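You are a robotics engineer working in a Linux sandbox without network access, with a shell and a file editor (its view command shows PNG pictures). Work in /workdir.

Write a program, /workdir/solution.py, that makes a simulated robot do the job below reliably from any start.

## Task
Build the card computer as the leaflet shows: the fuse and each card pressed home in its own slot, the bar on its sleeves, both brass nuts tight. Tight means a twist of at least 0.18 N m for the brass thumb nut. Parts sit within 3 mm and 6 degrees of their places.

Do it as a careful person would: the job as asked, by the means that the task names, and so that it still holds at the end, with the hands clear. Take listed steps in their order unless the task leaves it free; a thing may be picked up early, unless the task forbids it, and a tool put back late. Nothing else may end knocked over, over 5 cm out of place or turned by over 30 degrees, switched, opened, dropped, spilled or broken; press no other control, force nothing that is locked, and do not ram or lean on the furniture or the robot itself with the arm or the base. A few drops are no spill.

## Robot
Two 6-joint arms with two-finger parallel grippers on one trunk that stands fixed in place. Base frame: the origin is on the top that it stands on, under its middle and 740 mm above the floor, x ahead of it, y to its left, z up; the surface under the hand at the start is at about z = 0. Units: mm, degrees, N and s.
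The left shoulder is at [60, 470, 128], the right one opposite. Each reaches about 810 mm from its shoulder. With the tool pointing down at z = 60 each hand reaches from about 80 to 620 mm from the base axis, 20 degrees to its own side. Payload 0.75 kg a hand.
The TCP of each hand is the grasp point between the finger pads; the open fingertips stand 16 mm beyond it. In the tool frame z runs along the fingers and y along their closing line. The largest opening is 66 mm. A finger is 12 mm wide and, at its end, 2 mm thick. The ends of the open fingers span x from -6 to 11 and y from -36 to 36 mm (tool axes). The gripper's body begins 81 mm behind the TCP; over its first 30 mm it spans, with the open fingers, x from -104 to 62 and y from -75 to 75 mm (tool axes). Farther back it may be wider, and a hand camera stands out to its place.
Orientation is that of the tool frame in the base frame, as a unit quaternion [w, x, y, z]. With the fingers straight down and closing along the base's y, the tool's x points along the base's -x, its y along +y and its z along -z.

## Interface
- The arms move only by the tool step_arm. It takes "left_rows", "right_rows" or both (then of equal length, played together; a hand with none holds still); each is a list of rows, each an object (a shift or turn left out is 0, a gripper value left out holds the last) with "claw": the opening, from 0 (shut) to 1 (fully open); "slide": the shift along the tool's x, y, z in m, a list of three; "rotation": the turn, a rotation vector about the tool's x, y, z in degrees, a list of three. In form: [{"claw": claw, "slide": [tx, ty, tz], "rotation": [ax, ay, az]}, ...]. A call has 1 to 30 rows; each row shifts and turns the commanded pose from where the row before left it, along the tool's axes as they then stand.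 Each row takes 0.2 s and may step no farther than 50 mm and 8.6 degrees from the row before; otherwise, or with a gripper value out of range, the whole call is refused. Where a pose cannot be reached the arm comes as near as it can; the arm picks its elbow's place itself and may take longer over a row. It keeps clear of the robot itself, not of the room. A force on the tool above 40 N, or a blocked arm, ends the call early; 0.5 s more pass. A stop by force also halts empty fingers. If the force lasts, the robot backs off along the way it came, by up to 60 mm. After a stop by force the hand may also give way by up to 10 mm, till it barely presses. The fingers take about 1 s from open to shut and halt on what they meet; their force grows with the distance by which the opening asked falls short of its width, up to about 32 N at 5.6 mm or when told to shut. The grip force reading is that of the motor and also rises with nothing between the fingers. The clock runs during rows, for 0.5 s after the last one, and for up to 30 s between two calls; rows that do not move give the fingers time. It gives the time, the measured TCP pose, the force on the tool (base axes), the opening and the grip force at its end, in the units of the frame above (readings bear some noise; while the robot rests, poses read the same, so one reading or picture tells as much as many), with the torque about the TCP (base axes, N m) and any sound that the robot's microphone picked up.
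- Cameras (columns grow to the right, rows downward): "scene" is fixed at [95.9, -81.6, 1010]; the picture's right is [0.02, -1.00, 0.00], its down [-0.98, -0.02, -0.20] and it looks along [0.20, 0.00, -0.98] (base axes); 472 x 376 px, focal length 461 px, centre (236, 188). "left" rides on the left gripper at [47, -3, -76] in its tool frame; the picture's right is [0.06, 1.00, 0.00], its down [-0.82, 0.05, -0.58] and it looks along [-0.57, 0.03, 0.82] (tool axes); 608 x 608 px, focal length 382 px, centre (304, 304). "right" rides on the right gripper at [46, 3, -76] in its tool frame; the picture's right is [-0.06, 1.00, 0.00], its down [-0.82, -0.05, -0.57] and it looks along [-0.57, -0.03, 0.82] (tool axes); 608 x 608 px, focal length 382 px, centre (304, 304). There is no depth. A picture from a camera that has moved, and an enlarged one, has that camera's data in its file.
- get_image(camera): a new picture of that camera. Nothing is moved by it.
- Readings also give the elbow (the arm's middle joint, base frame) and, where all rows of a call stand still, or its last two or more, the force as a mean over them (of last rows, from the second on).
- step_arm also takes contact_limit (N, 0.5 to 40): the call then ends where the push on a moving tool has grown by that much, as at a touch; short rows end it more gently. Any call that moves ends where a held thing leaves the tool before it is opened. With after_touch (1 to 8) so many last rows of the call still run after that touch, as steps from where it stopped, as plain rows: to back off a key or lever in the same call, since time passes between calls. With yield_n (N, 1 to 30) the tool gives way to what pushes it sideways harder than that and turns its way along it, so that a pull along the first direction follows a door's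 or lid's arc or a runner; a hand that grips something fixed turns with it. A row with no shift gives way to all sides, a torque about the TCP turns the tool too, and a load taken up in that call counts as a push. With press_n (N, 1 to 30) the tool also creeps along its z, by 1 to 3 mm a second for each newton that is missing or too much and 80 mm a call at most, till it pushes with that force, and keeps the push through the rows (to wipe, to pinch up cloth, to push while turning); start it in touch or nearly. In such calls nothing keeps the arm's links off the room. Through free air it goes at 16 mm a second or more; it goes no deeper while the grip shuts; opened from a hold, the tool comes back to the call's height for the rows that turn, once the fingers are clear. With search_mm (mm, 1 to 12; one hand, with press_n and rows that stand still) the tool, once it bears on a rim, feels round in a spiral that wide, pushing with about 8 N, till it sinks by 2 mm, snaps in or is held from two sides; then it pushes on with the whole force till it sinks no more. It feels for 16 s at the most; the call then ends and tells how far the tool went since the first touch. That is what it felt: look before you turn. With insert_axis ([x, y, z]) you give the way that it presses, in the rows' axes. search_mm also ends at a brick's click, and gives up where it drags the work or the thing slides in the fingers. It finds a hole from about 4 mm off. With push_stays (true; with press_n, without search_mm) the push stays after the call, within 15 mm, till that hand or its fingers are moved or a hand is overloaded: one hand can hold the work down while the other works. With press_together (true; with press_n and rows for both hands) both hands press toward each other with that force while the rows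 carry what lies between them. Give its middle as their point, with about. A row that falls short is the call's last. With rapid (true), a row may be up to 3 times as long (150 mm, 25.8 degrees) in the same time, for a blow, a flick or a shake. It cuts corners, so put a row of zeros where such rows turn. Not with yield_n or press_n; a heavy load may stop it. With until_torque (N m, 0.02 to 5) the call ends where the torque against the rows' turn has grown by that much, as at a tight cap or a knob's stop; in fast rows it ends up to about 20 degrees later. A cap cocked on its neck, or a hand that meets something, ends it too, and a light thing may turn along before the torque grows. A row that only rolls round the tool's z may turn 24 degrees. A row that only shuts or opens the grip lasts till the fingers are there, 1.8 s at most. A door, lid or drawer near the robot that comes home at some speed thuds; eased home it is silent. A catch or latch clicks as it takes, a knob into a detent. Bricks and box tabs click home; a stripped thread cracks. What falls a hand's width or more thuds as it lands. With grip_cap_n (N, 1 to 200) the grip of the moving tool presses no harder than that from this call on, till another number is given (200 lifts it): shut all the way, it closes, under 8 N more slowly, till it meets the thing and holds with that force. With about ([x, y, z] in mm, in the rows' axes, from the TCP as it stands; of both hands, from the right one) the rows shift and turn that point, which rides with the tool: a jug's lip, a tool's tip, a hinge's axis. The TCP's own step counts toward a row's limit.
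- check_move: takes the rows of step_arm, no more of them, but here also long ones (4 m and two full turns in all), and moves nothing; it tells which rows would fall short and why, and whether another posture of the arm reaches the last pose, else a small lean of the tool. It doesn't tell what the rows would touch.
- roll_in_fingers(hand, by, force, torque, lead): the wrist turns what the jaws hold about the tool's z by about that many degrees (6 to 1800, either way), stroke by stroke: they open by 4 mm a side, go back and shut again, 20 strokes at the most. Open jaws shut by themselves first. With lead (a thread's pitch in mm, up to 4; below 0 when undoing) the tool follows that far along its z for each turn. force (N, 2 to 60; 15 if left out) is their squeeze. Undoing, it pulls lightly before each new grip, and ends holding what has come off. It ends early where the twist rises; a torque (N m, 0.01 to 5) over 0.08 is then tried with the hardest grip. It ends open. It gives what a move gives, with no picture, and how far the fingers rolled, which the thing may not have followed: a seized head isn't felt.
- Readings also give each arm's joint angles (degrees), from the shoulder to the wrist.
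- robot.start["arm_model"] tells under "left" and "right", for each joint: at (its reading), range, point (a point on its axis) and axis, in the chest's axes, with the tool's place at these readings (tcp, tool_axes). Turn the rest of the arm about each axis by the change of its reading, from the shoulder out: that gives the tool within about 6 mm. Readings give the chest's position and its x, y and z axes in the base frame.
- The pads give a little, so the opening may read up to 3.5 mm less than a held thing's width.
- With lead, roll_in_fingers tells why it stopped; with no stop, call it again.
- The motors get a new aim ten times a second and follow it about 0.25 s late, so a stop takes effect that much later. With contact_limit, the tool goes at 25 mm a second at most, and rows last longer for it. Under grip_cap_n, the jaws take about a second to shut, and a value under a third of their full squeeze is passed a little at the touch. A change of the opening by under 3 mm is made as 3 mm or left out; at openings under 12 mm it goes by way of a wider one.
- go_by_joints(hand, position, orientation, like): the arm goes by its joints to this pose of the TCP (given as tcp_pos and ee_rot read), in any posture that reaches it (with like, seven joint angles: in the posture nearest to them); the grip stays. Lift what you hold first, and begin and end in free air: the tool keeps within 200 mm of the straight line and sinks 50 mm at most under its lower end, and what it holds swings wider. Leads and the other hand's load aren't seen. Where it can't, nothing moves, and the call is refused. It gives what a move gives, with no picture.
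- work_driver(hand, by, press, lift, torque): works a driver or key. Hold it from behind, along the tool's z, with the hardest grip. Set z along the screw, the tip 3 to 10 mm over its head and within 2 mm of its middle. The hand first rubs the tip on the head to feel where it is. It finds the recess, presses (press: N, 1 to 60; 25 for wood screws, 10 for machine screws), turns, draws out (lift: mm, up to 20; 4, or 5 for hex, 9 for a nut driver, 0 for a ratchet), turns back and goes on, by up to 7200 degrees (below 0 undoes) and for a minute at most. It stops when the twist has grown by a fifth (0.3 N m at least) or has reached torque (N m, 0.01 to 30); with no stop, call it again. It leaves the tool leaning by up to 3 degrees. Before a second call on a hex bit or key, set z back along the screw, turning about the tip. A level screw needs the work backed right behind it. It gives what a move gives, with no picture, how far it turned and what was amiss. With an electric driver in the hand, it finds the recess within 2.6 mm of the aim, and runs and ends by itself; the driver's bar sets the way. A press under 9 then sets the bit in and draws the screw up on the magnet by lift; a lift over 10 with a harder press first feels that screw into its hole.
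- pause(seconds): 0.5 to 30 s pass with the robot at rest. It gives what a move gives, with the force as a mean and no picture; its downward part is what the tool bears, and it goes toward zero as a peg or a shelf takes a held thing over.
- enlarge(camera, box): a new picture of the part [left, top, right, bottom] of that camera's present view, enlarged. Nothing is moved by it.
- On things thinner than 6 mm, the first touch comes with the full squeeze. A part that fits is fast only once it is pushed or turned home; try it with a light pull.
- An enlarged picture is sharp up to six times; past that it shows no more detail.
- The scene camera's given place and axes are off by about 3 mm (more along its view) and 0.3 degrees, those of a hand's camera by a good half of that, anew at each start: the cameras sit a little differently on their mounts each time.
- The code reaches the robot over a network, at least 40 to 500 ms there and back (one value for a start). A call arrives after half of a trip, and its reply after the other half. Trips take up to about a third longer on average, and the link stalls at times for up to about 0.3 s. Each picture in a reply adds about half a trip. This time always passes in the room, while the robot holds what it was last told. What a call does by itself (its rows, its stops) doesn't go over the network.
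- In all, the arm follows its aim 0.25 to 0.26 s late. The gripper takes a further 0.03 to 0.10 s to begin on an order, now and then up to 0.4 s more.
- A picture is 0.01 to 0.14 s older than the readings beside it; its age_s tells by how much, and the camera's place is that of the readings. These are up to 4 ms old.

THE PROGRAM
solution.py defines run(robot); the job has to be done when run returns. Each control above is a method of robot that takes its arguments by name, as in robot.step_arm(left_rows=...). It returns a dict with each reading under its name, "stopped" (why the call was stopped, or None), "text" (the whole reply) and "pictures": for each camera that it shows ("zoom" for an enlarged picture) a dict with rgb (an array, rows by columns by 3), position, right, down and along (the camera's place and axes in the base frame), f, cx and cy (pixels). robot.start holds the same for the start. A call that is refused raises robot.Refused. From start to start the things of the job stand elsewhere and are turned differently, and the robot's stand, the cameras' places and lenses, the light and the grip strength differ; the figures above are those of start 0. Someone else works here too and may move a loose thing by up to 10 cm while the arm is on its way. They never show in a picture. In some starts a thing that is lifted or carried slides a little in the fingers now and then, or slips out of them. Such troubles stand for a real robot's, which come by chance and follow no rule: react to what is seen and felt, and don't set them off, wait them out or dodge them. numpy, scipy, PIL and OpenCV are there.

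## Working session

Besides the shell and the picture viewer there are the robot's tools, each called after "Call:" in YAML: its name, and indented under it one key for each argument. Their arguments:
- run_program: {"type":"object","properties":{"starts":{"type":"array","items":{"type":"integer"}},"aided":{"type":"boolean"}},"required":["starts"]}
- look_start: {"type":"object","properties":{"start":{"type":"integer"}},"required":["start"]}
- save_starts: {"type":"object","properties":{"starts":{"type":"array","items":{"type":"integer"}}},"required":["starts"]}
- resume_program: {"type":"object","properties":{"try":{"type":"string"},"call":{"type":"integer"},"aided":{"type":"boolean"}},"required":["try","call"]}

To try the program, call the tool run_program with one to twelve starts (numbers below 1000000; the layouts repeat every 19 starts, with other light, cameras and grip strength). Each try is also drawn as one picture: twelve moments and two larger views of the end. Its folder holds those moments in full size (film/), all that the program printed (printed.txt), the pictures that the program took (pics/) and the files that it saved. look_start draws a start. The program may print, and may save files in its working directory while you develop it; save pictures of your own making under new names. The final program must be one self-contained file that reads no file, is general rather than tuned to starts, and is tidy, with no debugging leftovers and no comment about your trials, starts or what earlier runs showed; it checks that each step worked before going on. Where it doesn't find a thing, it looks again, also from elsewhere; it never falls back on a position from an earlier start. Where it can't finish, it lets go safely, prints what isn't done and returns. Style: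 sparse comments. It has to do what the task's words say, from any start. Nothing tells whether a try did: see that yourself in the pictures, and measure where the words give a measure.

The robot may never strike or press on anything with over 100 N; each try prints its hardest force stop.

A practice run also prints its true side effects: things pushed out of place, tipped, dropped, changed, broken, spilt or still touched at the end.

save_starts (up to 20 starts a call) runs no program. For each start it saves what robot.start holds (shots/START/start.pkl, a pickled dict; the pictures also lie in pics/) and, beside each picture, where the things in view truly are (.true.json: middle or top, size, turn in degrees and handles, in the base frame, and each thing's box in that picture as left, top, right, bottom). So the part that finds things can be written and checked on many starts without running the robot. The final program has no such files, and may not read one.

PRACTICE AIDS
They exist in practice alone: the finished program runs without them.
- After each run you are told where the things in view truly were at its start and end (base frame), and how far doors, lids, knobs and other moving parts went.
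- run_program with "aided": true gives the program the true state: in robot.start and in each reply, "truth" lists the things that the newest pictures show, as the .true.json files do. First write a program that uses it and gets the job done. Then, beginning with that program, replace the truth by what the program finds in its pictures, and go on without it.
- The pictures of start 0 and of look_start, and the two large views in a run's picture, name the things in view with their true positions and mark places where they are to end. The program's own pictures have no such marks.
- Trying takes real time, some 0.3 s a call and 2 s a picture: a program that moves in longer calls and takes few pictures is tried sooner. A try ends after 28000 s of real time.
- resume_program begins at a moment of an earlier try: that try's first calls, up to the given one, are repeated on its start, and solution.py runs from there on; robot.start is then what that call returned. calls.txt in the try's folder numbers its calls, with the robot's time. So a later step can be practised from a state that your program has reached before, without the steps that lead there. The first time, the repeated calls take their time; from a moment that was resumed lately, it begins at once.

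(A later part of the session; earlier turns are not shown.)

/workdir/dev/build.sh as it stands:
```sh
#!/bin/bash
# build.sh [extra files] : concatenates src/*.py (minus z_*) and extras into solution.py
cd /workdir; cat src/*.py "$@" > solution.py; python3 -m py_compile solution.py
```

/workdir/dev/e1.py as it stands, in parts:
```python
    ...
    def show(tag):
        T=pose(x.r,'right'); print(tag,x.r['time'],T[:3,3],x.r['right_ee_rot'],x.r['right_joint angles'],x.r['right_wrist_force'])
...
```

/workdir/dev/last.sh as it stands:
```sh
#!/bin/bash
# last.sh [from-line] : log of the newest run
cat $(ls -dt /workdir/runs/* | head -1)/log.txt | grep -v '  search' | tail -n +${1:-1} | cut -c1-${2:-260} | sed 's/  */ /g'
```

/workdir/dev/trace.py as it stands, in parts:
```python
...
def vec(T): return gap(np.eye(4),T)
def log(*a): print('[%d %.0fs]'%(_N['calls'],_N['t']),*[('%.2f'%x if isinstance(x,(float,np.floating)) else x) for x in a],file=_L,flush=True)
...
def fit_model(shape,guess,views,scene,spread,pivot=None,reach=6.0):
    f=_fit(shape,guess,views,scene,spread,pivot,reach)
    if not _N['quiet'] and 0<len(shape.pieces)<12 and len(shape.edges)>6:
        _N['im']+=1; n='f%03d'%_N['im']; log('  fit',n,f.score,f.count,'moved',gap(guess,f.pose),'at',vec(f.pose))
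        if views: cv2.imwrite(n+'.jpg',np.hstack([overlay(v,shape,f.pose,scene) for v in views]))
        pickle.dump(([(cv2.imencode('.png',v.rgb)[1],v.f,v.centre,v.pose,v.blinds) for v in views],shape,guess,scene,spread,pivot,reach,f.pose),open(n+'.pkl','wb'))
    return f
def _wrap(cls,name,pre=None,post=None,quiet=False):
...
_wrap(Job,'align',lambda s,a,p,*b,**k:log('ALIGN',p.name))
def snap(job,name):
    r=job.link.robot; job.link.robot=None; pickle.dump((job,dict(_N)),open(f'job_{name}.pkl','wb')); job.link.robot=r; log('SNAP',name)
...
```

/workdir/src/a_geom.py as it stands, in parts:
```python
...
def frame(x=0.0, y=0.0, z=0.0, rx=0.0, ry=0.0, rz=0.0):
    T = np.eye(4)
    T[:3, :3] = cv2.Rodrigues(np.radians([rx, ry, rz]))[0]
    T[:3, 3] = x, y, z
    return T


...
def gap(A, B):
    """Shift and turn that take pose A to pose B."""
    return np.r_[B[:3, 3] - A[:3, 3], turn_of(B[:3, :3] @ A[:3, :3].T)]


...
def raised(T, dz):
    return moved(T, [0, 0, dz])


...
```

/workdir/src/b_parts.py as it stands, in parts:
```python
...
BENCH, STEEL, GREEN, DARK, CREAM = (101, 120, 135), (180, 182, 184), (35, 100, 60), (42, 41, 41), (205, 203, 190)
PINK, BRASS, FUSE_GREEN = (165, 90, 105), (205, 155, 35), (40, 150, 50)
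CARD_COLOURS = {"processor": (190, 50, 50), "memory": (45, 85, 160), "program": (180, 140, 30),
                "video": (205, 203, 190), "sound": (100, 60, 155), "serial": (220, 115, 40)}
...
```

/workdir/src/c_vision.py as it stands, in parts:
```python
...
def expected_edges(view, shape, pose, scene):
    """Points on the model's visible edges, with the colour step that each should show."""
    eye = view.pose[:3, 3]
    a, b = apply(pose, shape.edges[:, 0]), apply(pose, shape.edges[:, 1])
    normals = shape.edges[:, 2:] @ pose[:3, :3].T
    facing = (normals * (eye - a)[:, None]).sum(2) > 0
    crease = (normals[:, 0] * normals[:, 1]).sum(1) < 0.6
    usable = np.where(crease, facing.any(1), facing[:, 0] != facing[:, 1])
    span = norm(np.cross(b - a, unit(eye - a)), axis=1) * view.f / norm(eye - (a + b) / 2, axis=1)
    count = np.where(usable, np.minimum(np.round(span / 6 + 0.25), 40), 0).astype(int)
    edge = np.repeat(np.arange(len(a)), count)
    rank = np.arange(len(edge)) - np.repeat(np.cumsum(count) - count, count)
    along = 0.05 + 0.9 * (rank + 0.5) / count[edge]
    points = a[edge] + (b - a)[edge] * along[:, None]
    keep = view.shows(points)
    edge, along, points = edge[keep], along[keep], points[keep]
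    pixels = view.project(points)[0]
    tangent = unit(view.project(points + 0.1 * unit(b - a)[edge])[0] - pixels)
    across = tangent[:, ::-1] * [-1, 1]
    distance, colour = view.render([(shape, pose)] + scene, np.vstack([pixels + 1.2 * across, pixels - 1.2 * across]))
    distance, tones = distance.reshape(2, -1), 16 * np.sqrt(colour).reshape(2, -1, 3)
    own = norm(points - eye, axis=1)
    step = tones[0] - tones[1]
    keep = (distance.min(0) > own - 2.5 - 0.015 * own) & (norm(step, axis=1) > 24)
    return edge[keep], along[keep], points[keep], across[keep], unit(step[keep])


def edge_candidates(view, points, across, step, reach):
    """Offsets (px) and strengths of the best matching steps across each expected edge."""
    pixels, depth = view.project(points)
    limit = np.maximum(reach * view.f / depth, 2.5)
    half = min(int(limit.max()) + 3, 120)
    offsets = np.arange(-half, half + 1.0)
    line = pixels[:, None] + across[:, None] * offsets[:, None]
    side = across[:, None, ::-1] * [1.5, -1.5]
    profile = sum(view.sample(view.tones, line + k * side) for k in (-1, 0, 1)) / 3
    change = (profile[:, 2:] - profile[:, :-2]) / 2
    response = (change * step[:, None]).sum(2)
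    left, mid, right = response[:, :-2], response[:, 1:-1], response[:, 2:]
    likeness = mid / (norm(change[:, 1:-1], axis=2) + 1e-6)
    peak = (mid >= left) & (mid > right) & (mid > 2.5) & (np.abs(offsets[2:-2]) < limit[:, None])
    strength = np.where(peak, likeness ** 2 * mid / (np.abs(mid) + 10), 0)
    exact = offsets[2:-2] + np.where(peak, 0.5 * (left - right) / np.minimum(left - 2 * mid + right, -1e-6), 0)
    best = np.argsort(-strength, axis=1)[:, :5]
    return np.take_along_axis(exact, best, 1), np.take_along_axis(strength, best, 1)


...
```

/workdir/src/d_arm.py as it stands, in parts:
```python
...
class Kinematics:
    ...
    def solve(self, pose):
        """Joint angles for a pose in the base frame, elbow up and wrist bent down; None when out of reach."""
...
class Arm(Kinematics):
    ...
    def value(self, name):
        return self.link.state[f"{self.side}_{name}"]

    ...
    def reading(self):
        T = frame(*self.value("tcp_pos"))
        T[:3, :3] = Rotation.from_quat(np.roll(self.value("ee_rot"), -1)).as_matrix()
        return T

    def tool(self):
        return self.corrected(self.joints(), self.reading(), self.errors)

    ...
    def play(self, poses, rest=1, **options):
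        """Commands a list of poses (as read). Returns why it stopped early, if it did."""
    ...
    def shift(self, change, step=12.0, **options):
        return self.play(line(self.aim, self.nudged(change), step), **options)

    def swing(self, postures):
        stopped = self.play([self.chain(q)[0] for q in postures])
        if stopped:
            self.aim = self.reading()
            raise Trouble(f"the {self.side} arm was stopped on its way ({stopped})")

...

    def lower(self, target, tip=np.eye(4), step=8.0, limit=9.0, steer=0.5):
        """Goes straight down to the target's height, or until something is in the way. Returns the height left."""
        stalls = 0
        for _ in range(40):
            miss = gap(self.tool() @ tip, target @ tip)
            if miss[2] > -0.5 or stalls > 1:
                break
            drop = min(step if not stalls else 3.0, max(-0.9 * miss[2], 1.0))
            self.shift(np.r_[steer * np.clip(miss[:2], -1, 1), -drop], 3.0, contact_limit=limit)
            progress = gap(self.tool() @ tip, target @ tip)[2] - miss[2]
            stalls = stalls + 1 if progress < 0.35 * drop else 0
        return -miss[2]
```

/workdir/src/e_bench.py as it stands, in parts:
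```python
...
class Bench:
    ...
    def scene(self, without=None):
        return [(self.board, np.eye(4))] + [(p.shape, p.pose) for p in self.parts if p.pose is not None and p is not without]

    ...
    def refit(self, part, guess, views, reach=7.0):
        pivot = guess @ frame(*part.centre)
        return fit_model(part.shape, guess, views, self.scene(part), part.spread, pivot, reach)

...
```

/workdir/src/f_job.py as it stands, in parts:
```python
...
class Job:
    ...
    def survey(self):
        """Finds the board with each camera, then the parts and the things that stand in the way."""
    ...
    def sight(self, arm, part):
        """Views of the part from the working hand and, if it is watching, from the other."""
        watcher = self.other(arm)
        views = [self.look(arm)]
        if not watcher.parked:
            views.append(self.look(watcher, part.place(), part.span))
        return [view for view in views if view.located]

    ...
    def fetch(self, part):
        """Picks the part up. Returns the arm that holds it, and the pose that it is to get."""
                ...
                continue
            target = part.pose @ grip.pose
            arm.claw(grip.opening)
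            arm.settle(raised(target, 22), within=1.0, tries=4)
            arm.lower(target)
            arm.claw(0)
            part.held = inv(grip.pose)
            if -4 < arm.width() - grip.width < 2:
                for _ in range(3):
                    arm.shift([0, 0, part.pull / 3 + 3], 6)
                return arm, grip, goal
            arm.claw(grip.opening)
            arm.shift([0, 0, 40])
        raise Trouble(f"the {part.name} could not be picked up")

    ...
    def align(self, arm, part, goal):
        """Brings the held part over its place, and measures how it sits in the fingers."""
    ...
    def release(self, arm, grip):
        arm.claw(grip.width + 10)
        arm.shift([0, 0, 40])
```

View /workdir/pics/a.png

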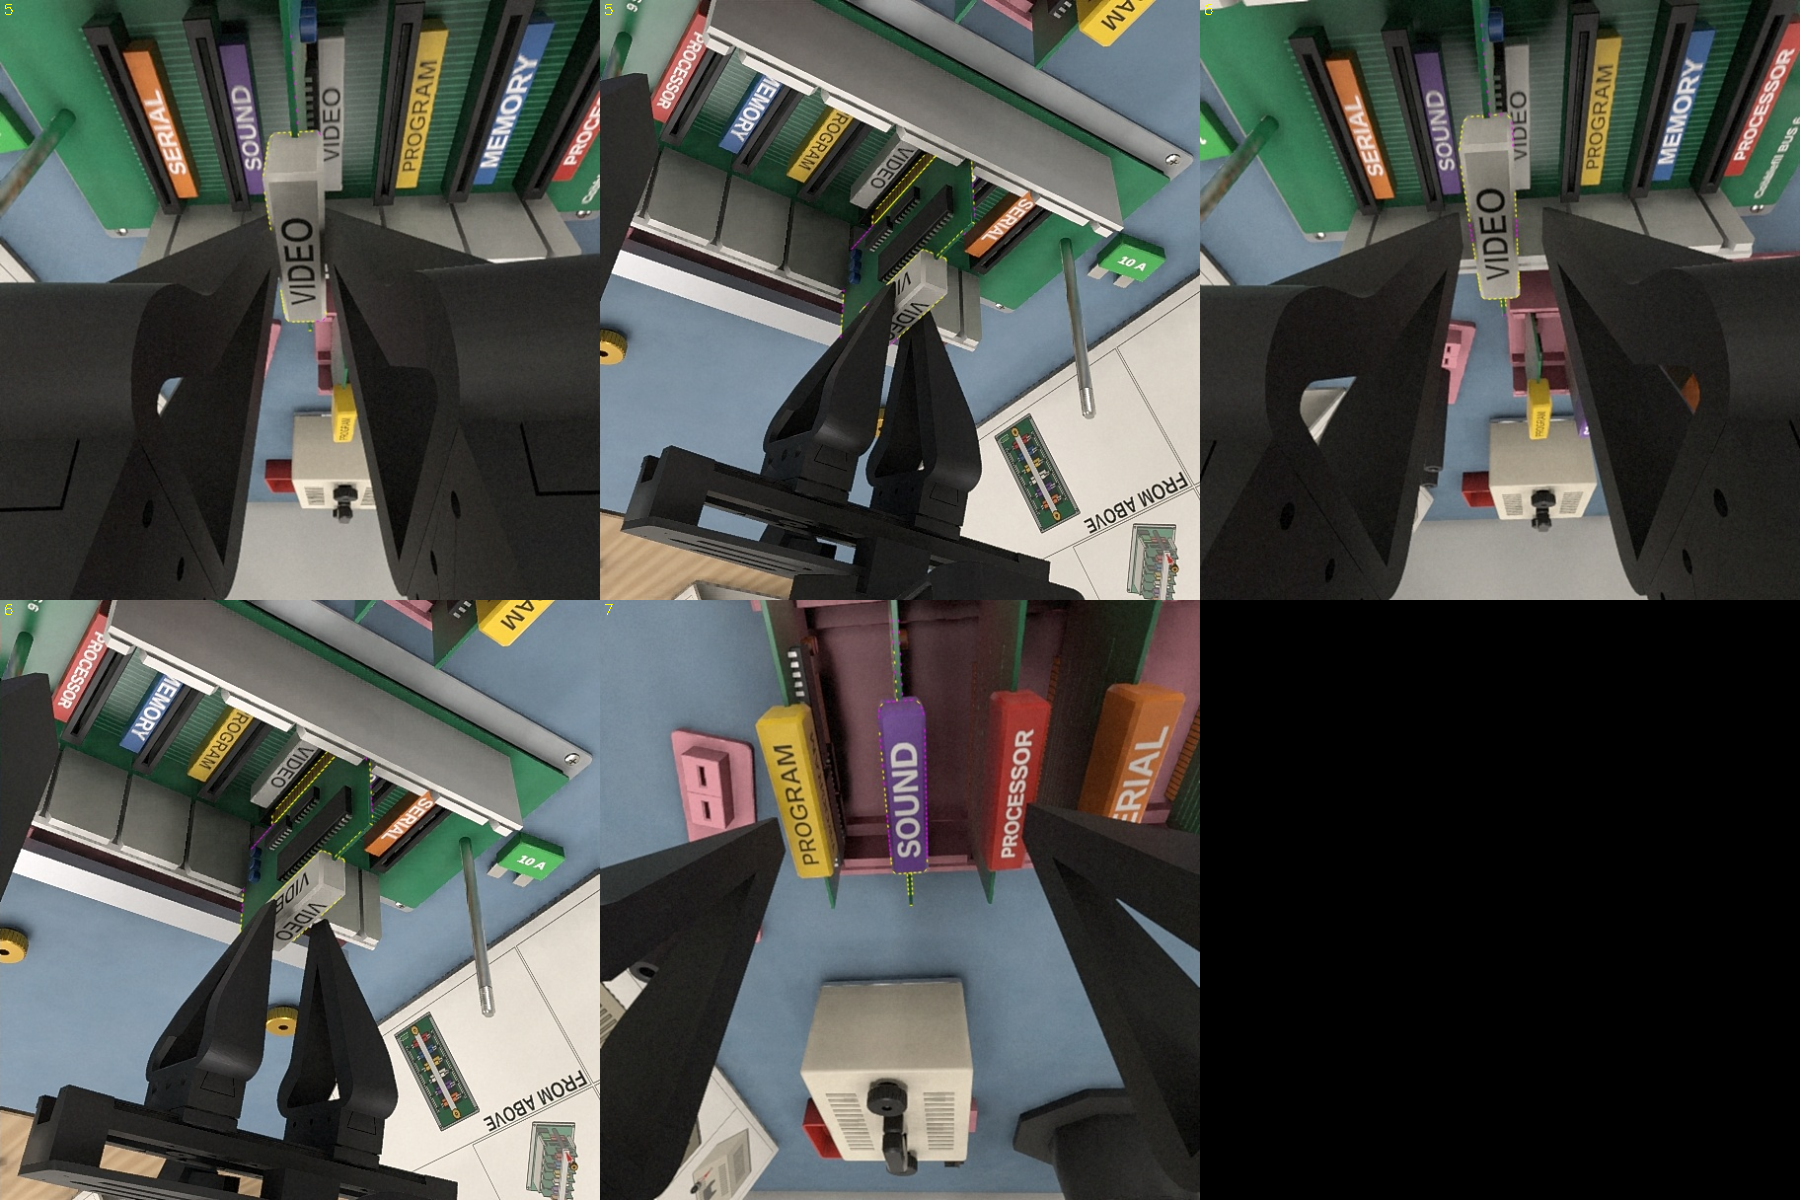

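```bash
cd /workdir; python3 - <<'E'
s=open('src/c_vision.py').read()
s=s.replace('''    distance, tones = distance.reshape(2, -1), 16 * np.sqrt(colour).reshape(2, -1, 3)
    own = norm(points - eye, axis=1)
    step = tones[0] - tones[1]
    keep = (distance.min(0) > own - 2.5 - 0.015 * own) & (norm(step, axis=1) > 24)
''','''    tones = 16 * np.sqrt(np.where(np.isinf(distance)[:, None, None], BACKDROPS, colour[:, None])).reshape(2, -1, len(BACKDROPS), 3)
    own = norm(points - eye, axis=1)
    step = tones[0] - tones[1]
    keep = (distance.reshape(2, -1).min(0) > own - 2.5 - 0.015 * own) & (norm(step[:, 0], axis=1) > 24)
''')
s=s.replace("with the colour step that each should show.","with the colour steps that each may show.")
s=s.replace("response = (change * step[:, None]).sum(2)","response = (change @ step.transpose(0, 2, 1)).max(2)")
open('src/c_vision.py','w').write(s)
s=open('src/b_parts.py').read()
s=s.replace("PINK, BRASS, FUSE_GREEN = (165, 90, 105), (205, 155, 35), (40, 150, 50)\n","BRASS, FUSE_GREEN = (205, 155, 35), (40, 150, 50)\nBACKDROPS = np.array([BENCH, (100, 55, 68)])\n")
open('src/b_parts.py','w').write(s)
s=open('src/d_arm.py').read()
s=s.replace('''    def lower(self''','''    def lift(self, height, step=7.0):
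        """Goes straight up. The joints first take up their slack, or the tool would start off sideways."""
        start, q, above = self.tool(), self.solve(self.aim), self.solve(raised(self.aim, 10))
        if q is not None and above is not None:
            self.swing([q + 0.7 * self.SLACK * np.clip((above - q) / 0.3, -1, 1)])
        for _ in range(int(height / step) + 6):
            miss = gap(self.tool(), raised(start, height))
            if miss[2] < 2 or self.shift(np.r_[0.7 * miss[:2], min(step, miss[2])], 4.0):
                break

    def lower(self''')
open('src/d_arm.py','w').write(s)
s=open('src/f_job.py').read()
s=s.replace('''                for _ in range(3):
                    arm.shift([0, 0, part.pull / 3 + 3], 6)
''','''                arm.lift(part.pull)
''')
open('src/f_job.py','w').write(s)
s=open('dev/trace.py').read()
s=s.replace("def snap(","""_J=open('joints.txt','w')
def _rec(s,r,*a,**k):
    qa,qr=s.solve(s.aim),s.solve(s.reading())
    if qa is not None and qr is not None: print(_N['calls'],int(s.side=='left'),int(bool(r)),*np.r_[qa,qr,s.value('wrist_force'),s.value('wrist_torque'),vec(s.tool())[:3]].round(3),file=_J,flush=True)
_wrap(Arm,'play',None,_rec)
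def _l0(s,*a,**k): _N['l0']=s.tool(); _N['c0']=_N['calls']
_wrap(Arm,'lift',_l0,lambda s,r,*a,**k:log('  lift',_N['calls']-_N['c0'],gap(_N['l0'],s.tool())))
def snap(""")
open('dev/trace.py','w').write(s)
E
cat > dev/e8.py <<'E'
def run(robot):
  try:
    job=Job(robot); job.survey()
    for part in job.bench.parts[:2]:
        arm,grip,goal=job.fetch(part); job.align(arm,part,goal); tip=part.held@frame(*part.tip)
        def see(n):
            part.pose=arm.tool()@part.held; log(n,vec(part.pose)); f=fit_model(part.shape,part.pose,job.sight(arm,part),job.bench.scene(part),[2, 0.4, 2, 1.5, 2, 1], arm.tool() @ frame(z=11),6); return f
        left=arm.lower(goal@inv(part.held),tip); snap(job,part.name[:3])
        if left>12: return
        a0=arm.aim
        for k in range(22):
            F=np.array(arm.value('wrist_force')); log('F',F,np.array(arm.value('wrist_torque'))*10,vec(arm.tool()@part.held),gap(a0,arm.aim)[:3])
            if F[2]>35: break
            if arm.shift(np.r_[np.clip(.25*F[:2],-1.5,1.5),-np.clip(.25*(37-F[2]),0,2)],1): break
        f=see('pressed'); arm.play([a0]); 
        part.pose=f.pose; job.release(arm,grip); part.pose=job.bench.refit(part,part.pose,job.sight(arm,part),5).pose
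  except Exception: log(traceback.format_exc())
E
dev/build.sh dev/trace.py dev/e8.py
```

```text
(no output)
```

Call:
run_program:
  starts: [1]

```text
start 1: the program ran to its end; ended at 241 s after 127 calls; force stops 0; side effects: cc sound is still touched; picture: runs/016_start1/film.png
truly, at the start (base frame, mm): holding bar middle [282.0, -267.0, 18.0], turned -89.0 degrees; spacer sleeve middle [382.0, 119.0, 46.0], turned 74.0 degrees; spacer sleeve middle [369.0, 74.0, 46.0], turned 74.0 degrees; processor card middle [231.0, 17.0, 44.0], turned -92.0 degrees; memory card middle [135.0, 20.0, 44.0], turned -92.0 degrees; program card middle [295.0, 14.0, 44.0], turned -92.0 degrees; video card middle [167.0, 19.0, 44.0], turned -92.0 degrees; sound card middle [263.0, 15.0, 44.0], turned -92.0 degrees; serial card middle [199.0, 18.0, 44.0], turned -92.0 degrees; green blade fuse middle [444.0, -149.0, 4.0], turned -174.0 degrees; brass thumb nut middle [420.0, -356.0, 7.0], turned 129.0 degrees; brass thumb nut middle [236.0, -366.0, 7.0], turned 38.0 degrees; black thumb nut middle [285.0, 321.0, 79.0], turned -90.0 degrees; red scrap tray middle [355.0, 432.0, 14.0], turned -90.0 degrees; pink bar rest middle [282.0, -267.0, 7.0], turned -89.0 degrees; burnt regulator module middle [240.0, 412.0, 29.0], turned -90.0 degrees
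truly, at the end (base frame, mm): holding bar middle [282.0, -267.0, 18.0], turned -89.0 degrees; spacer sleeve middle [382.0, 119.0, 46.0], turned 74.0 degrees; spacer sleeve middle [369.0, 74.0, 46.0], turned 74.0 degrees; processor card middle [231.0, 16.0, 44.0], turned -92.0 degrees; memory card middle [135.0, 19.0, 44.0], turned -92.0 degrees; program card middle [295.0, 14.0, 44.0], turned -92.0 degrees; video card middle [306.0, -147.0, 52.0], turned -90.0 degrees; sound card middle [339.0, -147.0, 80.0], turned -90.0 degrees; serial card middle [199.0, 17.0, 44.0], turned -92.0 degrees; green blade fuse middle [444.0, -149.0, 4.0], turned -174.0 degrees; brass thumb nut middle [420.0, -356.0, 7.0], turned 129.0 degrees; brass thumb nut middle [236.0, -366.0, 7.0], turned 38.0 degrees; pink bar rest middle [282.0, -267.0, 7.0], turned -89.0 degrees; pink card holder middle [216.0, 17.0, 18.0], turned -92.0 degrees; pink peg holder middle [368.0, 70.0, 13.0], turned -106.0 degrees; black thumb nut middle [285.0, 205.0, 79.0], turned -90.0 degrees
```

```bash
cd /workdir; dev/last.sh 1 220
```

```text
[28 58s] FETCH video card
[28 58s] plan video card 2.30 right pick [78.2 32.7 70.2 -2.4 78.5 -8. ] put [ 52.6 14.9 97.2 -0.5 69.5 -36.5] lean 0.00
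[32 77s] locate right False [-0. 0. 0. 0. -0. -0.]
[32 77s] fit f001 0.80 89 moved [-1.6 -0.4 0.2 0. 1.3 -0.8] at [-123.5 166.2 6.1 0. -0.6 -3.3]
[37 89s] settle True 4 [-0.2 0.5 0. -0.1 -0.2 0.1]
[40 93s] lower 3 [-0.5 0.2 -0.2 -0.2 -0.2 -0. ] F [0.3 1.8 2.1]
[41 95s] claw 0 10.90 32.90
[50 107s] lift 9 [-0.4 0.2 43.8 -1. 0.2 0.1]
[50 107s] ALIGN video card
[53 118s] watch True [-114.4 228.3 193.4]
[55 118s] fit f002 0.90 236 moved [ 0.5 0.3 0.2 0.2 -0.5 0.2] at [16.4 0.5 75.5 -0.4 -0.2 0.4]
[59 128s] settle True 4 [-0.2 -0.2 1.3 0.1 -0.2 -0. ]
[63 135s] STOP stopped in row 4 (right hand): the force on the tool changed by as much as was asked; the commanded pose now lies on the row's lin
[64 136s] STOP stopped in row 4 (right hand): the force on the tool changed by as much as was asked; the commanded pose now lies on the row's lin
[65 138s] STOP stopped in row 3 (right hand): the force on the tool changed by as much as was asked; the commanded pose now lies on the row's lin
[65 138s] lower 6 [-0.6 -0.2 -8. -0.1 -0.1 0. ] F [-0.3 -1.1 -2.7]
[65 138s] SNAP vid
[65 138s] F [-0.3 -1.1 -2.7] [ 1.6 -1.5 0. ] [16.6 0.3 20.6 0.1 0.1 -0. ] [0. 0. 0.]
[66 140s] F [0.7 0.6 5.1] [-1.5 0.5 0.1] [16.6 0.3 20.6 0.1 0.1 -0. ] [-0.1 -0.3 -2. ]
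[67 141s] F [0.2 0.8 6.2] [-2.1 1.2 0.1] [16.6 0.5 20.6 0.3 0.1 -0. ] [ 0.1 -0.1 -4. ]
[68 142s] F [-1.6 -2.6 11.9] [-3.1 2.7 0. ] [16.7 0.4 20.5 0.3 0.1 -0. ] [ 0.2 0.1 -6. ]
[69 144s] F [-2.2 -2.9 14.9] [-2.8 3.7 0.4] [17.1 0.4 20.4 0.5 -0. -0. ] [-0.3 -0.6 -8. ]
[70 146s] F [-0.3 0. 11.8] [-3.4 3.4 0.5] [17.3 0.1 19.3 0.7 -0.3 -0. ] [ -0.8 -1.3 -10. ]
[71 147s] F [-1.1 -1.5 15. ] [-3.7 2.8 0.6] [17.2 0.3 18.3 0.7 -0.3 -0. ] [ -0.9 -1.3 -12. ]
[72 149s] F [ 0. -0.9 17.9] [-3.8 3. 0.4] [17.5 0.1 17.5 0.9 -0.4 -0. ] [ -1.2 -1.7 -14. ]
[73 150s] F [-1. -2.6 20. ] [-4.4 2.8 0.2] [17.6 0.2 17.4 0.9 -0.5 -0. ] [ -1.2 -1.9 -16. ]
[74 152s] F [-1.3 -2.3 14.8] [-3.6 3.3 -0.1] [17.6 0.7 14.9 1.2 -0.6 0. ] [ -1.4 -2.5 -18. ]
[75 153s] F [-2. -0.2 20.6] [-4.8 3. 0.7] [17.7 0.8 13.8 1.3 -0.7 0. ] [ -1.8 -3.1 -20. ]
[76 155s] F [ 0.5 -0.9 21.3] [-4.3 3.5 0.4] [18.1 1.5 13.7 1.6 -1. 0.1] [ -2.3 -3.1 -22. ]
[77 156s] F [-2.7 -4.9 24.2] [-4.5 4. 0.6] [18.1 1.8 13.7 1.7 -1. 0.1] [ -2.2 -3.4 -24. ]
[78 158s] F [-2.5 -2.4 27.5] [-4.1 3.7 0.3] [18.3 2.1 13.6 2.1 -1.2 0.1] [ -2.9 -4.6 -26. ]
[79 160s] F [-1.7 -2.4 29.9] [-4.4 3.8 0.3] [18.6 2.3 13.5 2.2 -1.4 0.1] [ -3.5 -5.2 -28. ]
[80 161s] F [-1.2 -1.4 31.6] [-3.6 3.7 0.6] [18.8 2.6 13.5 2.5 -1.6 0.1] [ -3.9 -5.8 -29.8]
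[81 162s] F [-1.3 -1.5 33.6] [-3.7 3.7 0.3] [19.1 2.9 13.5 2.7 -1.9 0.1] [ -4.2 -6.1 -31.1]
[82 163s] F [-1.1 -1.9 34.9] [-3.7 4.1 0.9] [19. 3. 13.6 2.8 -1.8 0.1] [ -4.6 -6.5 -32. ]
[83 164s] F [-0.2 -0.3 33.7] [-3.5 3.8 0.5] [19.1 3.1 13.6 2.9 -1.9 0.1] [ -4.8 -6.9 -32.5]
[84 166s] F [-0.2 -2.1 36.1] [-3.4 3.8 0.3] [19.3 3.2 13.7 3. -2. 0.1] [ -4.9 -7. -33.3]
[84 166s] pressed [19.3 3.2 13.7 3. -2. 0.1]
[86 166s] fit f003 0.84 152 moved [-2.8 -3.1 0.2 -3. 2.3 0.1] at [16.5 0.1 13.8 0. 0.3 0.2]
[91 172s] fit f004 0.85 165 moved [-0.1 -0.2 0.1 -0.1 -0.5 -0.4] at [16.4 -0.1 13.9 -0.1 -0.2 -0.2]
[91 172s] FETCH sound card
[91 172s] plan sound card 2.66 right pick [ 67.4 34.2 67.7 -1.2 74.2 -19.9] put [ 47.6 16.1 95.5 3.2 66.4 -43. ] lean 5.00
[96 185s] locate right False [ 0. -0. -0. -0. 0. -0.]
[96 185s] fit f005 0.80 84 moved [ 0. 0.9 -1.3 0. -0.2 -0.1] at [-24.8 163.9 4.6 0.1 -2.8 -1.8]
[101 197s] settle False 4 [ 1.3 0.8 4. 0.5 -0.2 0.3]
[106 204s] lower 5 [-1. -0.2 0.8 -0. 0.2 0.3] F [0.9 0. 2.4]
[107 205s] claw 0 10.90 32.30
[116 217s] lift 9 [-0.3 0.2 44.5 -1.1 0.4 -0. ]
[116 217s] ALIGN sound card
[119 228s] watch True [-55.9 184.7 247.1]
[121 228s] fit f006 0.80 259 moved [-0.9 -2.1 4.5 -0.5 0.8 0.1] at [47.2 -1.3 87.1 -0.1 0.5 0. ]
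[124 236s] settle True 3 [ 0.1 -0. 0.1 0.2 -0.1 0.1]
[126 239s] STOP stopped in row 4 (right hand): the force on the tool changed by as much as was asked; the commanded pose now lies on the row's lin
[127 241s] lower 3 [ -1.3 0.2 -28.6 -0.1 0.3 0.3] F [ 0.5 -0.4 5.8]
[127 241s] SNAP sou
```

```bash
cd /workdir && ls && wc -l src/*.py dev/*.py && cat src/a_geom.py src/b_parts.py
```

```text
__pycache__
dev
pics
runs
shots
solution.py
src
start0
   157 src/a_geom.py
   153 src/b_parts.py
   240 src/c_vision.py
   268 src/d_arm.py
   107 src/e_bench.py
   220 src/f_job.py
    21 dev/b2.py
    45 dev/base0.py
    36 dev/board_fit.py
    39 dev/coarse.py
    17 dev/col.py
    16 dev/cover.py
    16 dev/e1.py
    28 dev/e2.py
    19 dev/e3.py
    30 dev/e4.py
    21 dev/e5.py
    22 dev/e6.py
    18 dev/e7.py
    17 dev/e8.py
    87 dev/fit.py
    42 dev/lib.py
    14 dev/m5.py
    28 dev/m_finger.py
    35 dev/m_parts.py
    16 dev/m_parts2.py
    18 dev/m_parts3.py
    10 dev/m_parts4.py
    37 dev/measure.py
     7 dev/mos.py
    11 dev/mp.py
     5 dev/r6.py
     6 dev/r6b.py
    35 dev/reach.py
    15 dev/sfm.py
     8 dev/show.py
    18 dev/t1.py
    41 dev/t2.py
    16 dev/t3.py
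    11 dev/t4.py
    22 dev/t5.py
    22 dev/t6.py
    26 dev/t7.py
    13 dev/t8.py
    14 dev/t9.py
    78 dev/trace.py
     6 dev/v1.py
     5 dev/v2.py
    12 dev/views6.py
  2148 total
"""Builds the card computer: cards, fuse, sleeves, bar and nuts, in the leaflet's order.

All poses are 4x4 matrices in the frame of the computer's base plate (mm, degrees): x runs from the
processor slot to the serial slot and z = 0 is the bench. The hand cameras are located by fitting
edge models to their pictures, and the same fits keep correcting the arms' readings.
"""
import functools
import itertools

import cv2
import numpy as np
from numpy.linalg import inv, norm
from scipy.spatial import ConvexHull
from scipy.spatial.transform import Rotation

UP = np.array([0.0, 0.0, 1.0])


class Trouble(Exception):
    pass


# ---------------------------------------------------------------- poses

def frame(x=0.0, y=0.0, z=0.0, rx=0.0, ry=0.0, rz=0.0):
    T = np.eye(4)
    T[:3, :3] = cv2.Rodrigues(np.radians([rx, ry, rz]))[0]
    T[:3, 3] = x, y, z
    return T


def with_axes(point, axes):
    T = frame(*point)
    T[:3, :3] = Rotation.from_matrix(np.transpose(axes)).as_matrix()
    return T


def turn_of(R):
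    return Rotation.from_matrix(R[:3, :3]).as_rotvec(degrees=True)


def gap(A, B):
    """Shift and turn that take pose A to pose B."""
    return np.r_[B[:3, 3] - A[:3, 3], turn_of(B[:3, :3] @ A[:3, :3].T)]


def moved(T, change):
    out = frame(0, 0, 0, *np.r_[change, 0, 0, 0][3:6]) @ T
    out[:3, 3] = T[:3, 3] + change[:3]
    return out


def raised(T, dz):
    return moved(T, [0, 0, dz])


def line(start, end, step, turn=6.0):
    change = gap(start, end)
    count = int(max(1, np.ceil(norm(change[:3]) / step), np.ceil(norm(change[3:]) / turn)))
    return [moved(start, change * (i + 1) / count) for i in range(count)]


def apply(T, points):
    return np.asarray(points, float) @ T[:3, :3].T + T[:3, 3]


def heading(T):
    return np.degrees(np.arctan2(T[1, 0], T[0, 0]))


def lean(T):
    return np.degrees(np.arccos(np.clip(T[2, 2], -1, 1)))


def unit(v):
    return v / (norm(v, axis=-1, keepdims=True) + 1e-12)


def angle_about(axis, a, b):
    return np.degrees(np.arctan2(np.linalg.det([axis, a, b]), a @ b - (a @ axis) * (b @ axis)))


def hand_pose(point, yaw, tilt=0.0):
    """Fingers down, camera facing yaw; a tilt swings the fingers forward about their closing line."""
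    return frame(*point, rz=yaw) @ frame(ry=180) @ frame(ry=-tilt)


# ---------------------------------------------------------------- solid models

class Piece:
    """A convex solid of one colour. Edges of a plain piece are not looked for."""

    def __init__(self, points, colour, plain=False):
        self.points = np.array(points, float)
        self.colour = colour
        hull = ConvexHull(self.points)
        faces = hull.equations
        self.triangles = self.points[hull.simplices]
        self.planes = np.unique(faces.round(4) + 0.0, axis=0)
        self.edges = []
        for i, around in enumerate([] if plain else hull.neighbors):
            for k, j in enumerate(around):
                if j > i and faces[i, :3] @ faces[j, :3] < 0.9999:
                    ends = self.points[np.delete(hull.simplices[i], k)]
                    self.edges.append(np.vstack([ends, faces[i, :3], faces[j, :3]]))

    def surface(self, spacing):
        points = []
        for corners in self.triangles:
            n = int(norm(corners - np.roll(corners, 1, 0), axis=1).max() / spacing * 1.3) + 1
            points.append(np.array([(i, j, n - i - j) for i in range(n + 1) for j in range(n + 1 - i)]) / n @ corners)
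        points = np.vstack([self.points] + points)
        return np.vstack([self.points, points[np.unique((points / spacing).round(), axis=0, return_index=True)[1]]])


def box(xs, ys, zs, colour, plain=False):
    return Piece(list(itertools.product(xs, ys, zs)), colour, plain)


def bevelled(xs, ys, zs, bevel, colour):
    corners = box(xs, ys, zs, colour, True).points
    inward = bevel * np.sign(corners.mean(0) - corners)
    return Piece(np.vstack([corners + inward * (1 - axis) for axis in np.eye(3)]), colour)


def cylinder(x, y, radius, zs, colour, plain=False, sides=24):
    a = np.linspace(0, 2 * np.pi, sides, endpoint=False)
    r = radius * 2 / (1 + np.cos(np.pi / sides))
    return Piece([(x + r * np.cos(t), y + r * np.sin(t), z) for t in a for z in zs], colour, plain)


class Shape:
    def __init__(self, pieces):
        self.pieces = pieces
        self.points = np.vstack([p.points for p in pieces])
        self.planes = np.vstack([p.planes for p in pieces]).astype(np.float32)
        counts = [len(p.planes) for p in pieces]
        self.first = np.cumsum([0] + counts[:-1])
        self.owner = np.repeat(np.arange(len(pieces)), counts)
        self.colours = np.array([p.colour for p in pieces], float)
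        self.edges = np.array([e for p in pieces for e in p.edges]).reshape(-1, 4, 3)

    def cast(self, pose, origin, rays):
        """Distance to the solid along each ray, and the shaded colour there."""
        back = inv(pose)
        slope = (rays @ back[:3, :3].T).astype(np.float32) @ self.planes[:, :3].T
        slope[np.abs(slope) < 1e-7] = 1e-7
        t = -(self.planes @ np.r_[apply(back, origin), 1]).astype(np.float32) / slope
        entering = np.where(slope < 0, t, -np.inf)
        enter = np.maximum.reduceat(entering, self.first, axis=1)
        leave = np.minimum.reduceat(np.where(slope > 0, t, np.inf), self.first, axis=1)
        enter[(enter > leave) | (enter < 0)] = np.inf
        piece = enter.argmin(1)
        face = np.where(self.owner == piece[:, None], entering, -np.inf).argmax(1)
        shade = 0.62 + 0.38 * (self.planes[face, :3] @ pose[2, :3])
        return enter.min(1), self.colours[piece] * shade[:, None]


# ---------------------------------------------------------------- the parts

BENCH, STEEL, GREEN, DARK, CREAM = (101, 120, 135), (180, 182, 184), (35, 100, 60), (42, 41, 41), (205, 203, 190)
BRASS, FUSE_GREEN = (205, 155, 35), (40, 150, 50)
BACKDROPS = np.array([BENCH, (100, 55, 68)])
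CARD_COLOURS = {"processor": (190, 50, 50), "memory": (45, 85, 160), "program": (180, 140, 30),
                "video": (205, 203, 190), "sound": (100, 60, 155), "serial": (220, 115, 40)}
SLOT_X = {name: 32.0 * (i - 2.5) for i, name in enumerate(CARD_COLOURS)}
ROD_X, ROD_TOP, BOARD_TOP, GUIDE_TOP = 112.0, 109.5, 9.5, 52.0
SOCKET = np.array([-112.05, -42.1, 26.2])

# Hue, saturation and value ranges, after white balance on the bench.
TINTS = {"bench": ((188, 222), (0.13, 0.42), (45, 200)), "pink": ((325, 372), (0.18, 0.62), (45, 256)),
         "processor": ((350, 372), (0.55, 1), (70, 256)), "memory": ((208, 232), (0.46, 1), (60, 256)),
         "program": ((34, 62), (0.42, 1), (70, 256)), "video": ((0, 360), (0, 0.2), (135, 256)),
         "sound": ((252, 292), (0.3, 1), (55, 256)), "serial": ((13, 32), (0.52, 1), (80, 256)),
         "brass": ((30, 70), (0.16, 1), (70, 256)), "fuse": ((100, 140), (0.35, 1), (85, 256)),
         "steel": ((0, 360), (0, 0.15), (85, 256)), "black": ((0, 360), (0, 1), (0, 48))}


def board_pieces():
    pieces = [box((-131.6, 131.6), (-71.6, 71.6), (0, 3), STEEL), box((-126, 126), (-60.1, 60.1), (7.9, BOARD_TOP), GREEN),
              box(SOCKET[0] + np.array([-5.9, 5.9]), SOCKET[1] + np.array([-16.8, 16.8]), (BOARD_TOP, SOCKET[2]), DARK)]
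    for name, x in SLOT_X.items():
        pieces += [box((x - 4.85, x + 4.85), (-31.5, 42.2), (BOARD_TOP, 20.6), DARK),
                   box((x - 13.3, x - 4.85), (-23.8, 33.9), (BOARD_TOP, 20), CARD_COLOURS[name])]
    slots = list(SLOT_X.values())
    for s in (-1, 1):
        pieces.append(box((-92, 92), (51.5 * s, 55.1 * s), (BOARD_TOP, GUIDE_TOP), CREAM))
        pieces += [box((x - 1.1, x + 1.1), (46.7 * s, 51.5 * s), (BOARD_TOP, GUIDE_TOP - 5), (70, 70, 65), True) for x in slots]
        for a, b in zip([-93.1] + slots, slots + [93.1]):
            top = [(a + (3.1 if a > -90 else 1.1), GUIDE_TOP), (b - (3.1 if b < 90 else 1.1), GUIDE_TOP)]
            outline = top + [(x, z) for x in (a + 1.1, b - 1.1) for z in (BOARD_TOP, GUIDE_TOP - 4)]
            pieces.append(Piece([(x, y * s, z) for x, z in outline for y in (46.5, 51.5)], CREAM))
        pieces.append(cylinder(ROD_X * s, 0, 3, (BOARD_TOP, ROD_TOP), (130, 135, 130), True, 8))
    return pieces


def both_fingers(points, width):
    return [np.array(points) * [1, s, 1] + [0, s * width / 2, 0] for s in (-1, 1)]


def finger_outline(width):
    """The fingers as their own camera sees them, with only their three sharp outlines as edges."""
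    corners = [(-1.6, 0, 15.75), (7.55, 0, 15.75), (-21.75, 5.6, -40), (7.55, 4.65, 15.75), (15.05, 19.1, -20),
               (15.05, 3.6, -20), (-21.75, 27, -40), (-1.6, 4.65, 15.75)]
    fingers = both_fingers(corners, width)
    shape = Shape([Piece(p, DARK, True) for p in fingers])
    shape.edges = np.array([[p[a], p[b], (0.6, 0, -0.8), (-0.6, 0, 0.8)] for p in fingers for a, b in ((0, 1), (0, 2), (3, 4))])
    return shape


def finger_blind(width):
    """A generous hull of both fingers."""
    blade = [(x, y, 17) for x in (-2.5, 9) for y in (-0.8, 5)] + [(17, 3, -20), (17, 22, -20), (-30, 6, -60), (-30, 36, -60)]
    knuckle = [(x, y, z) for x, z in ((17, -20), (25, -28), (29, -42), (20, -66), (-30, -66)) for y in (5, 40)]
    return Shape([Piece(p, DARK, True) for part in (blade, knuckle) for p in both_fingers(part, width)])


def hand_pieces(width):
    """Hulls of the fingers, the gripper's body and the wrist."""
    blade = [(x, y, 15.75) for x in (-1.6, 7.6) for y in (0, 2.5)] + [(x, y, -20) for x in (-15, 15) for y in (3, 17)]
    knuckle = [(x, y, z) for xs, ys, z in (((-15, 17), (3, 17), -20), ((-24, 30), (5, 28), -42), ((-36, 36), (5, 42), -81))
               for x in xs for y in ys]
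    return ([Piece(p, DARK, True) for part in (blade, knuckle) for p in both_fingers(part, width)]
            + [box((-104, 62), (-75, 75), (-125, -81), DARK, True), box((-50, 50), (-50, 50), (-240, -125), DARK, True)])


class Grip:
    """A way to hold a part: the point between the fingertips, the hand's direction, and the width there."""

    def __init__(self, point, yaw, tilt, width, room, cost=0.0, pad=(3, 0, 11)):
        self.pose = hand_pose(point, yaw, tilt) @ inv(frame(*pad))
        self.width, self.opening, self.cost = width, width + room, cost


class Part:
    """Something to be fitted. Its frame is at its foot, and its first piece is the one that its tint shows."""

    twins = [frame()]
    pull, hover, span, least = 15.0, 14.0, 170.0, 0.7
    tip = (0, 0, 0)
    spread = [6, 6, 1.2, 0.3, 1, 6]

    def __init__(self, name, tint, pieces, goal):
        self.name, self.tint, self.shape, self.goal = name, tint, Shape(pieces), goal
        self.centre = self.shape.pieces[0].points.mean(0)
        self.surface = np.vstack([piece.surface(6) for piece in pieces])
        self.pose = self.held = None

    def place(self):
        return apply(self.pose, self.centre)


class Card(Part):
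    pull, entry, hover, span, least = 45.0, 32.0, 36.0, 240.0, 0.45
    tip = (0, 0, 8)
    restings = [[frame(z=6, rz=a) @ frame(ry=-2) for a in range(-90, 90, 10)]]
    grips = [Grip((0, 0, 66), yaw, tilt, 12, 11, tilt / 25) for yaw in (-90, 90) for tilt in range(0, 46, 5)]

    def __init__(self, name):
        pieces = [bevelled((-6, 6), (-25, 25), (58, 76), 1.3, CARD_COLOURS[name]), box((-0.8, 0.8), (-50, 50), (8, 61.8), GREEN),
                  box((-0.8, 0.8), (-25, 34), (0, 8), (150, 115, 40))]
        super().__init__(f"{name} card", name, pieces, frame(SLOT_X[name], 0, 12.6))


class Fuse(Part):
    entry = 12.5
    twins = [frame(), frame(rz=180)]
    restings = [[frame(z=6, rz=a) @ frame(ry=90) for a in range(0, 360, 15)]]
    spread = [5, 5, 5, 9, 9, 9]
    grips = [Grip((0, 0, 11), yaw, tilt, 29, 12) for yaw in (0, 180) for tilt in range(-120, 121, 5)]

    def __init__(self):
        pieces = [box((-4.1, 4.1), (-14.5, 14.5), (0, 20.8), FUSE_GREEN)]
        pieces += [box((-0.4, 0.4), (4.5 * s, 12.4 * s), (-12.1, 0), STEEL) for s in (-1, 1)]
        super().__init__("fuse", "fuse", pieces, frame(*SOCKET))


class Sleeve(Part):
    pull, entry = 32.0, 100.0
    twins = [frame(rz=a) for a in range(0, 360, 15)]
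    restings = [[frame(z=6)]]
    spread = [6, 6, 1.2, 0.5, 0.5, 0.01]
    grips = [Grip((0, 0, 66), yaw, tilt, 14, 18, tilt / 25) for yaw in range(0, 360, 15) for tilt in range(0, 61, 10)]

    def __init__(self, x):
        super().__init__("sleeve", "black", [cylinder(0, 0, 6.95, (0, 81), (25, 25, 25))], frame(x, 0, BOARD_TOP))


class Bar(Part):
    entry = 19.0
    twins = [frame(), frame(rz=180)]
    restings = [[frame(z=14, rz=a) for a in range(-90, 90, 2)]]
    spread = [12, 6, 1.5, 0.5, 0.3, 4]
    grips = [Grip((0, 0, 4.5), yaw, tilt, 20, 16, abs(tilt) / 15) for yaw in (0, 180) for tilt in range(-20, 31, 10)]

    def __init__(self):
        pieces = [box((-124, 124), (-10, 10), (0, 8), STEEL)] + [cylinder(x, 0, 3.3, (7.9, 8.02), DARK, sides=10) for x in (-ROD_X, ROD_X)]
        super().__init__("bar", "steel", pieces, frame(0, 0, BOARD_TOP + 81))


class Nut(Part):
    entry = 11.0
    twins = [frame(rz=a) for a in range(0, 360, 15)]
    restings = [[frame()]]
    spread = [6, 6, 1.2, 0.5, 0.5, 0.01]
    grips = [Grip((0, 0, 9), yaw, 0, 24.6, 16, pad=(0, 0, 10)) for yaw in range(0, 360, 15)]

    def __init__(self, x):
        pieces = [cylinder(0, 0, 12.3, (5, 13), BRASS), cylinder(0, 0, 6.5, (0, 5), BRASS, True, 12)]
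        super().__init__("nut", "brass", pieces, frame(x, 0, BOARD_TOP + 89))
```

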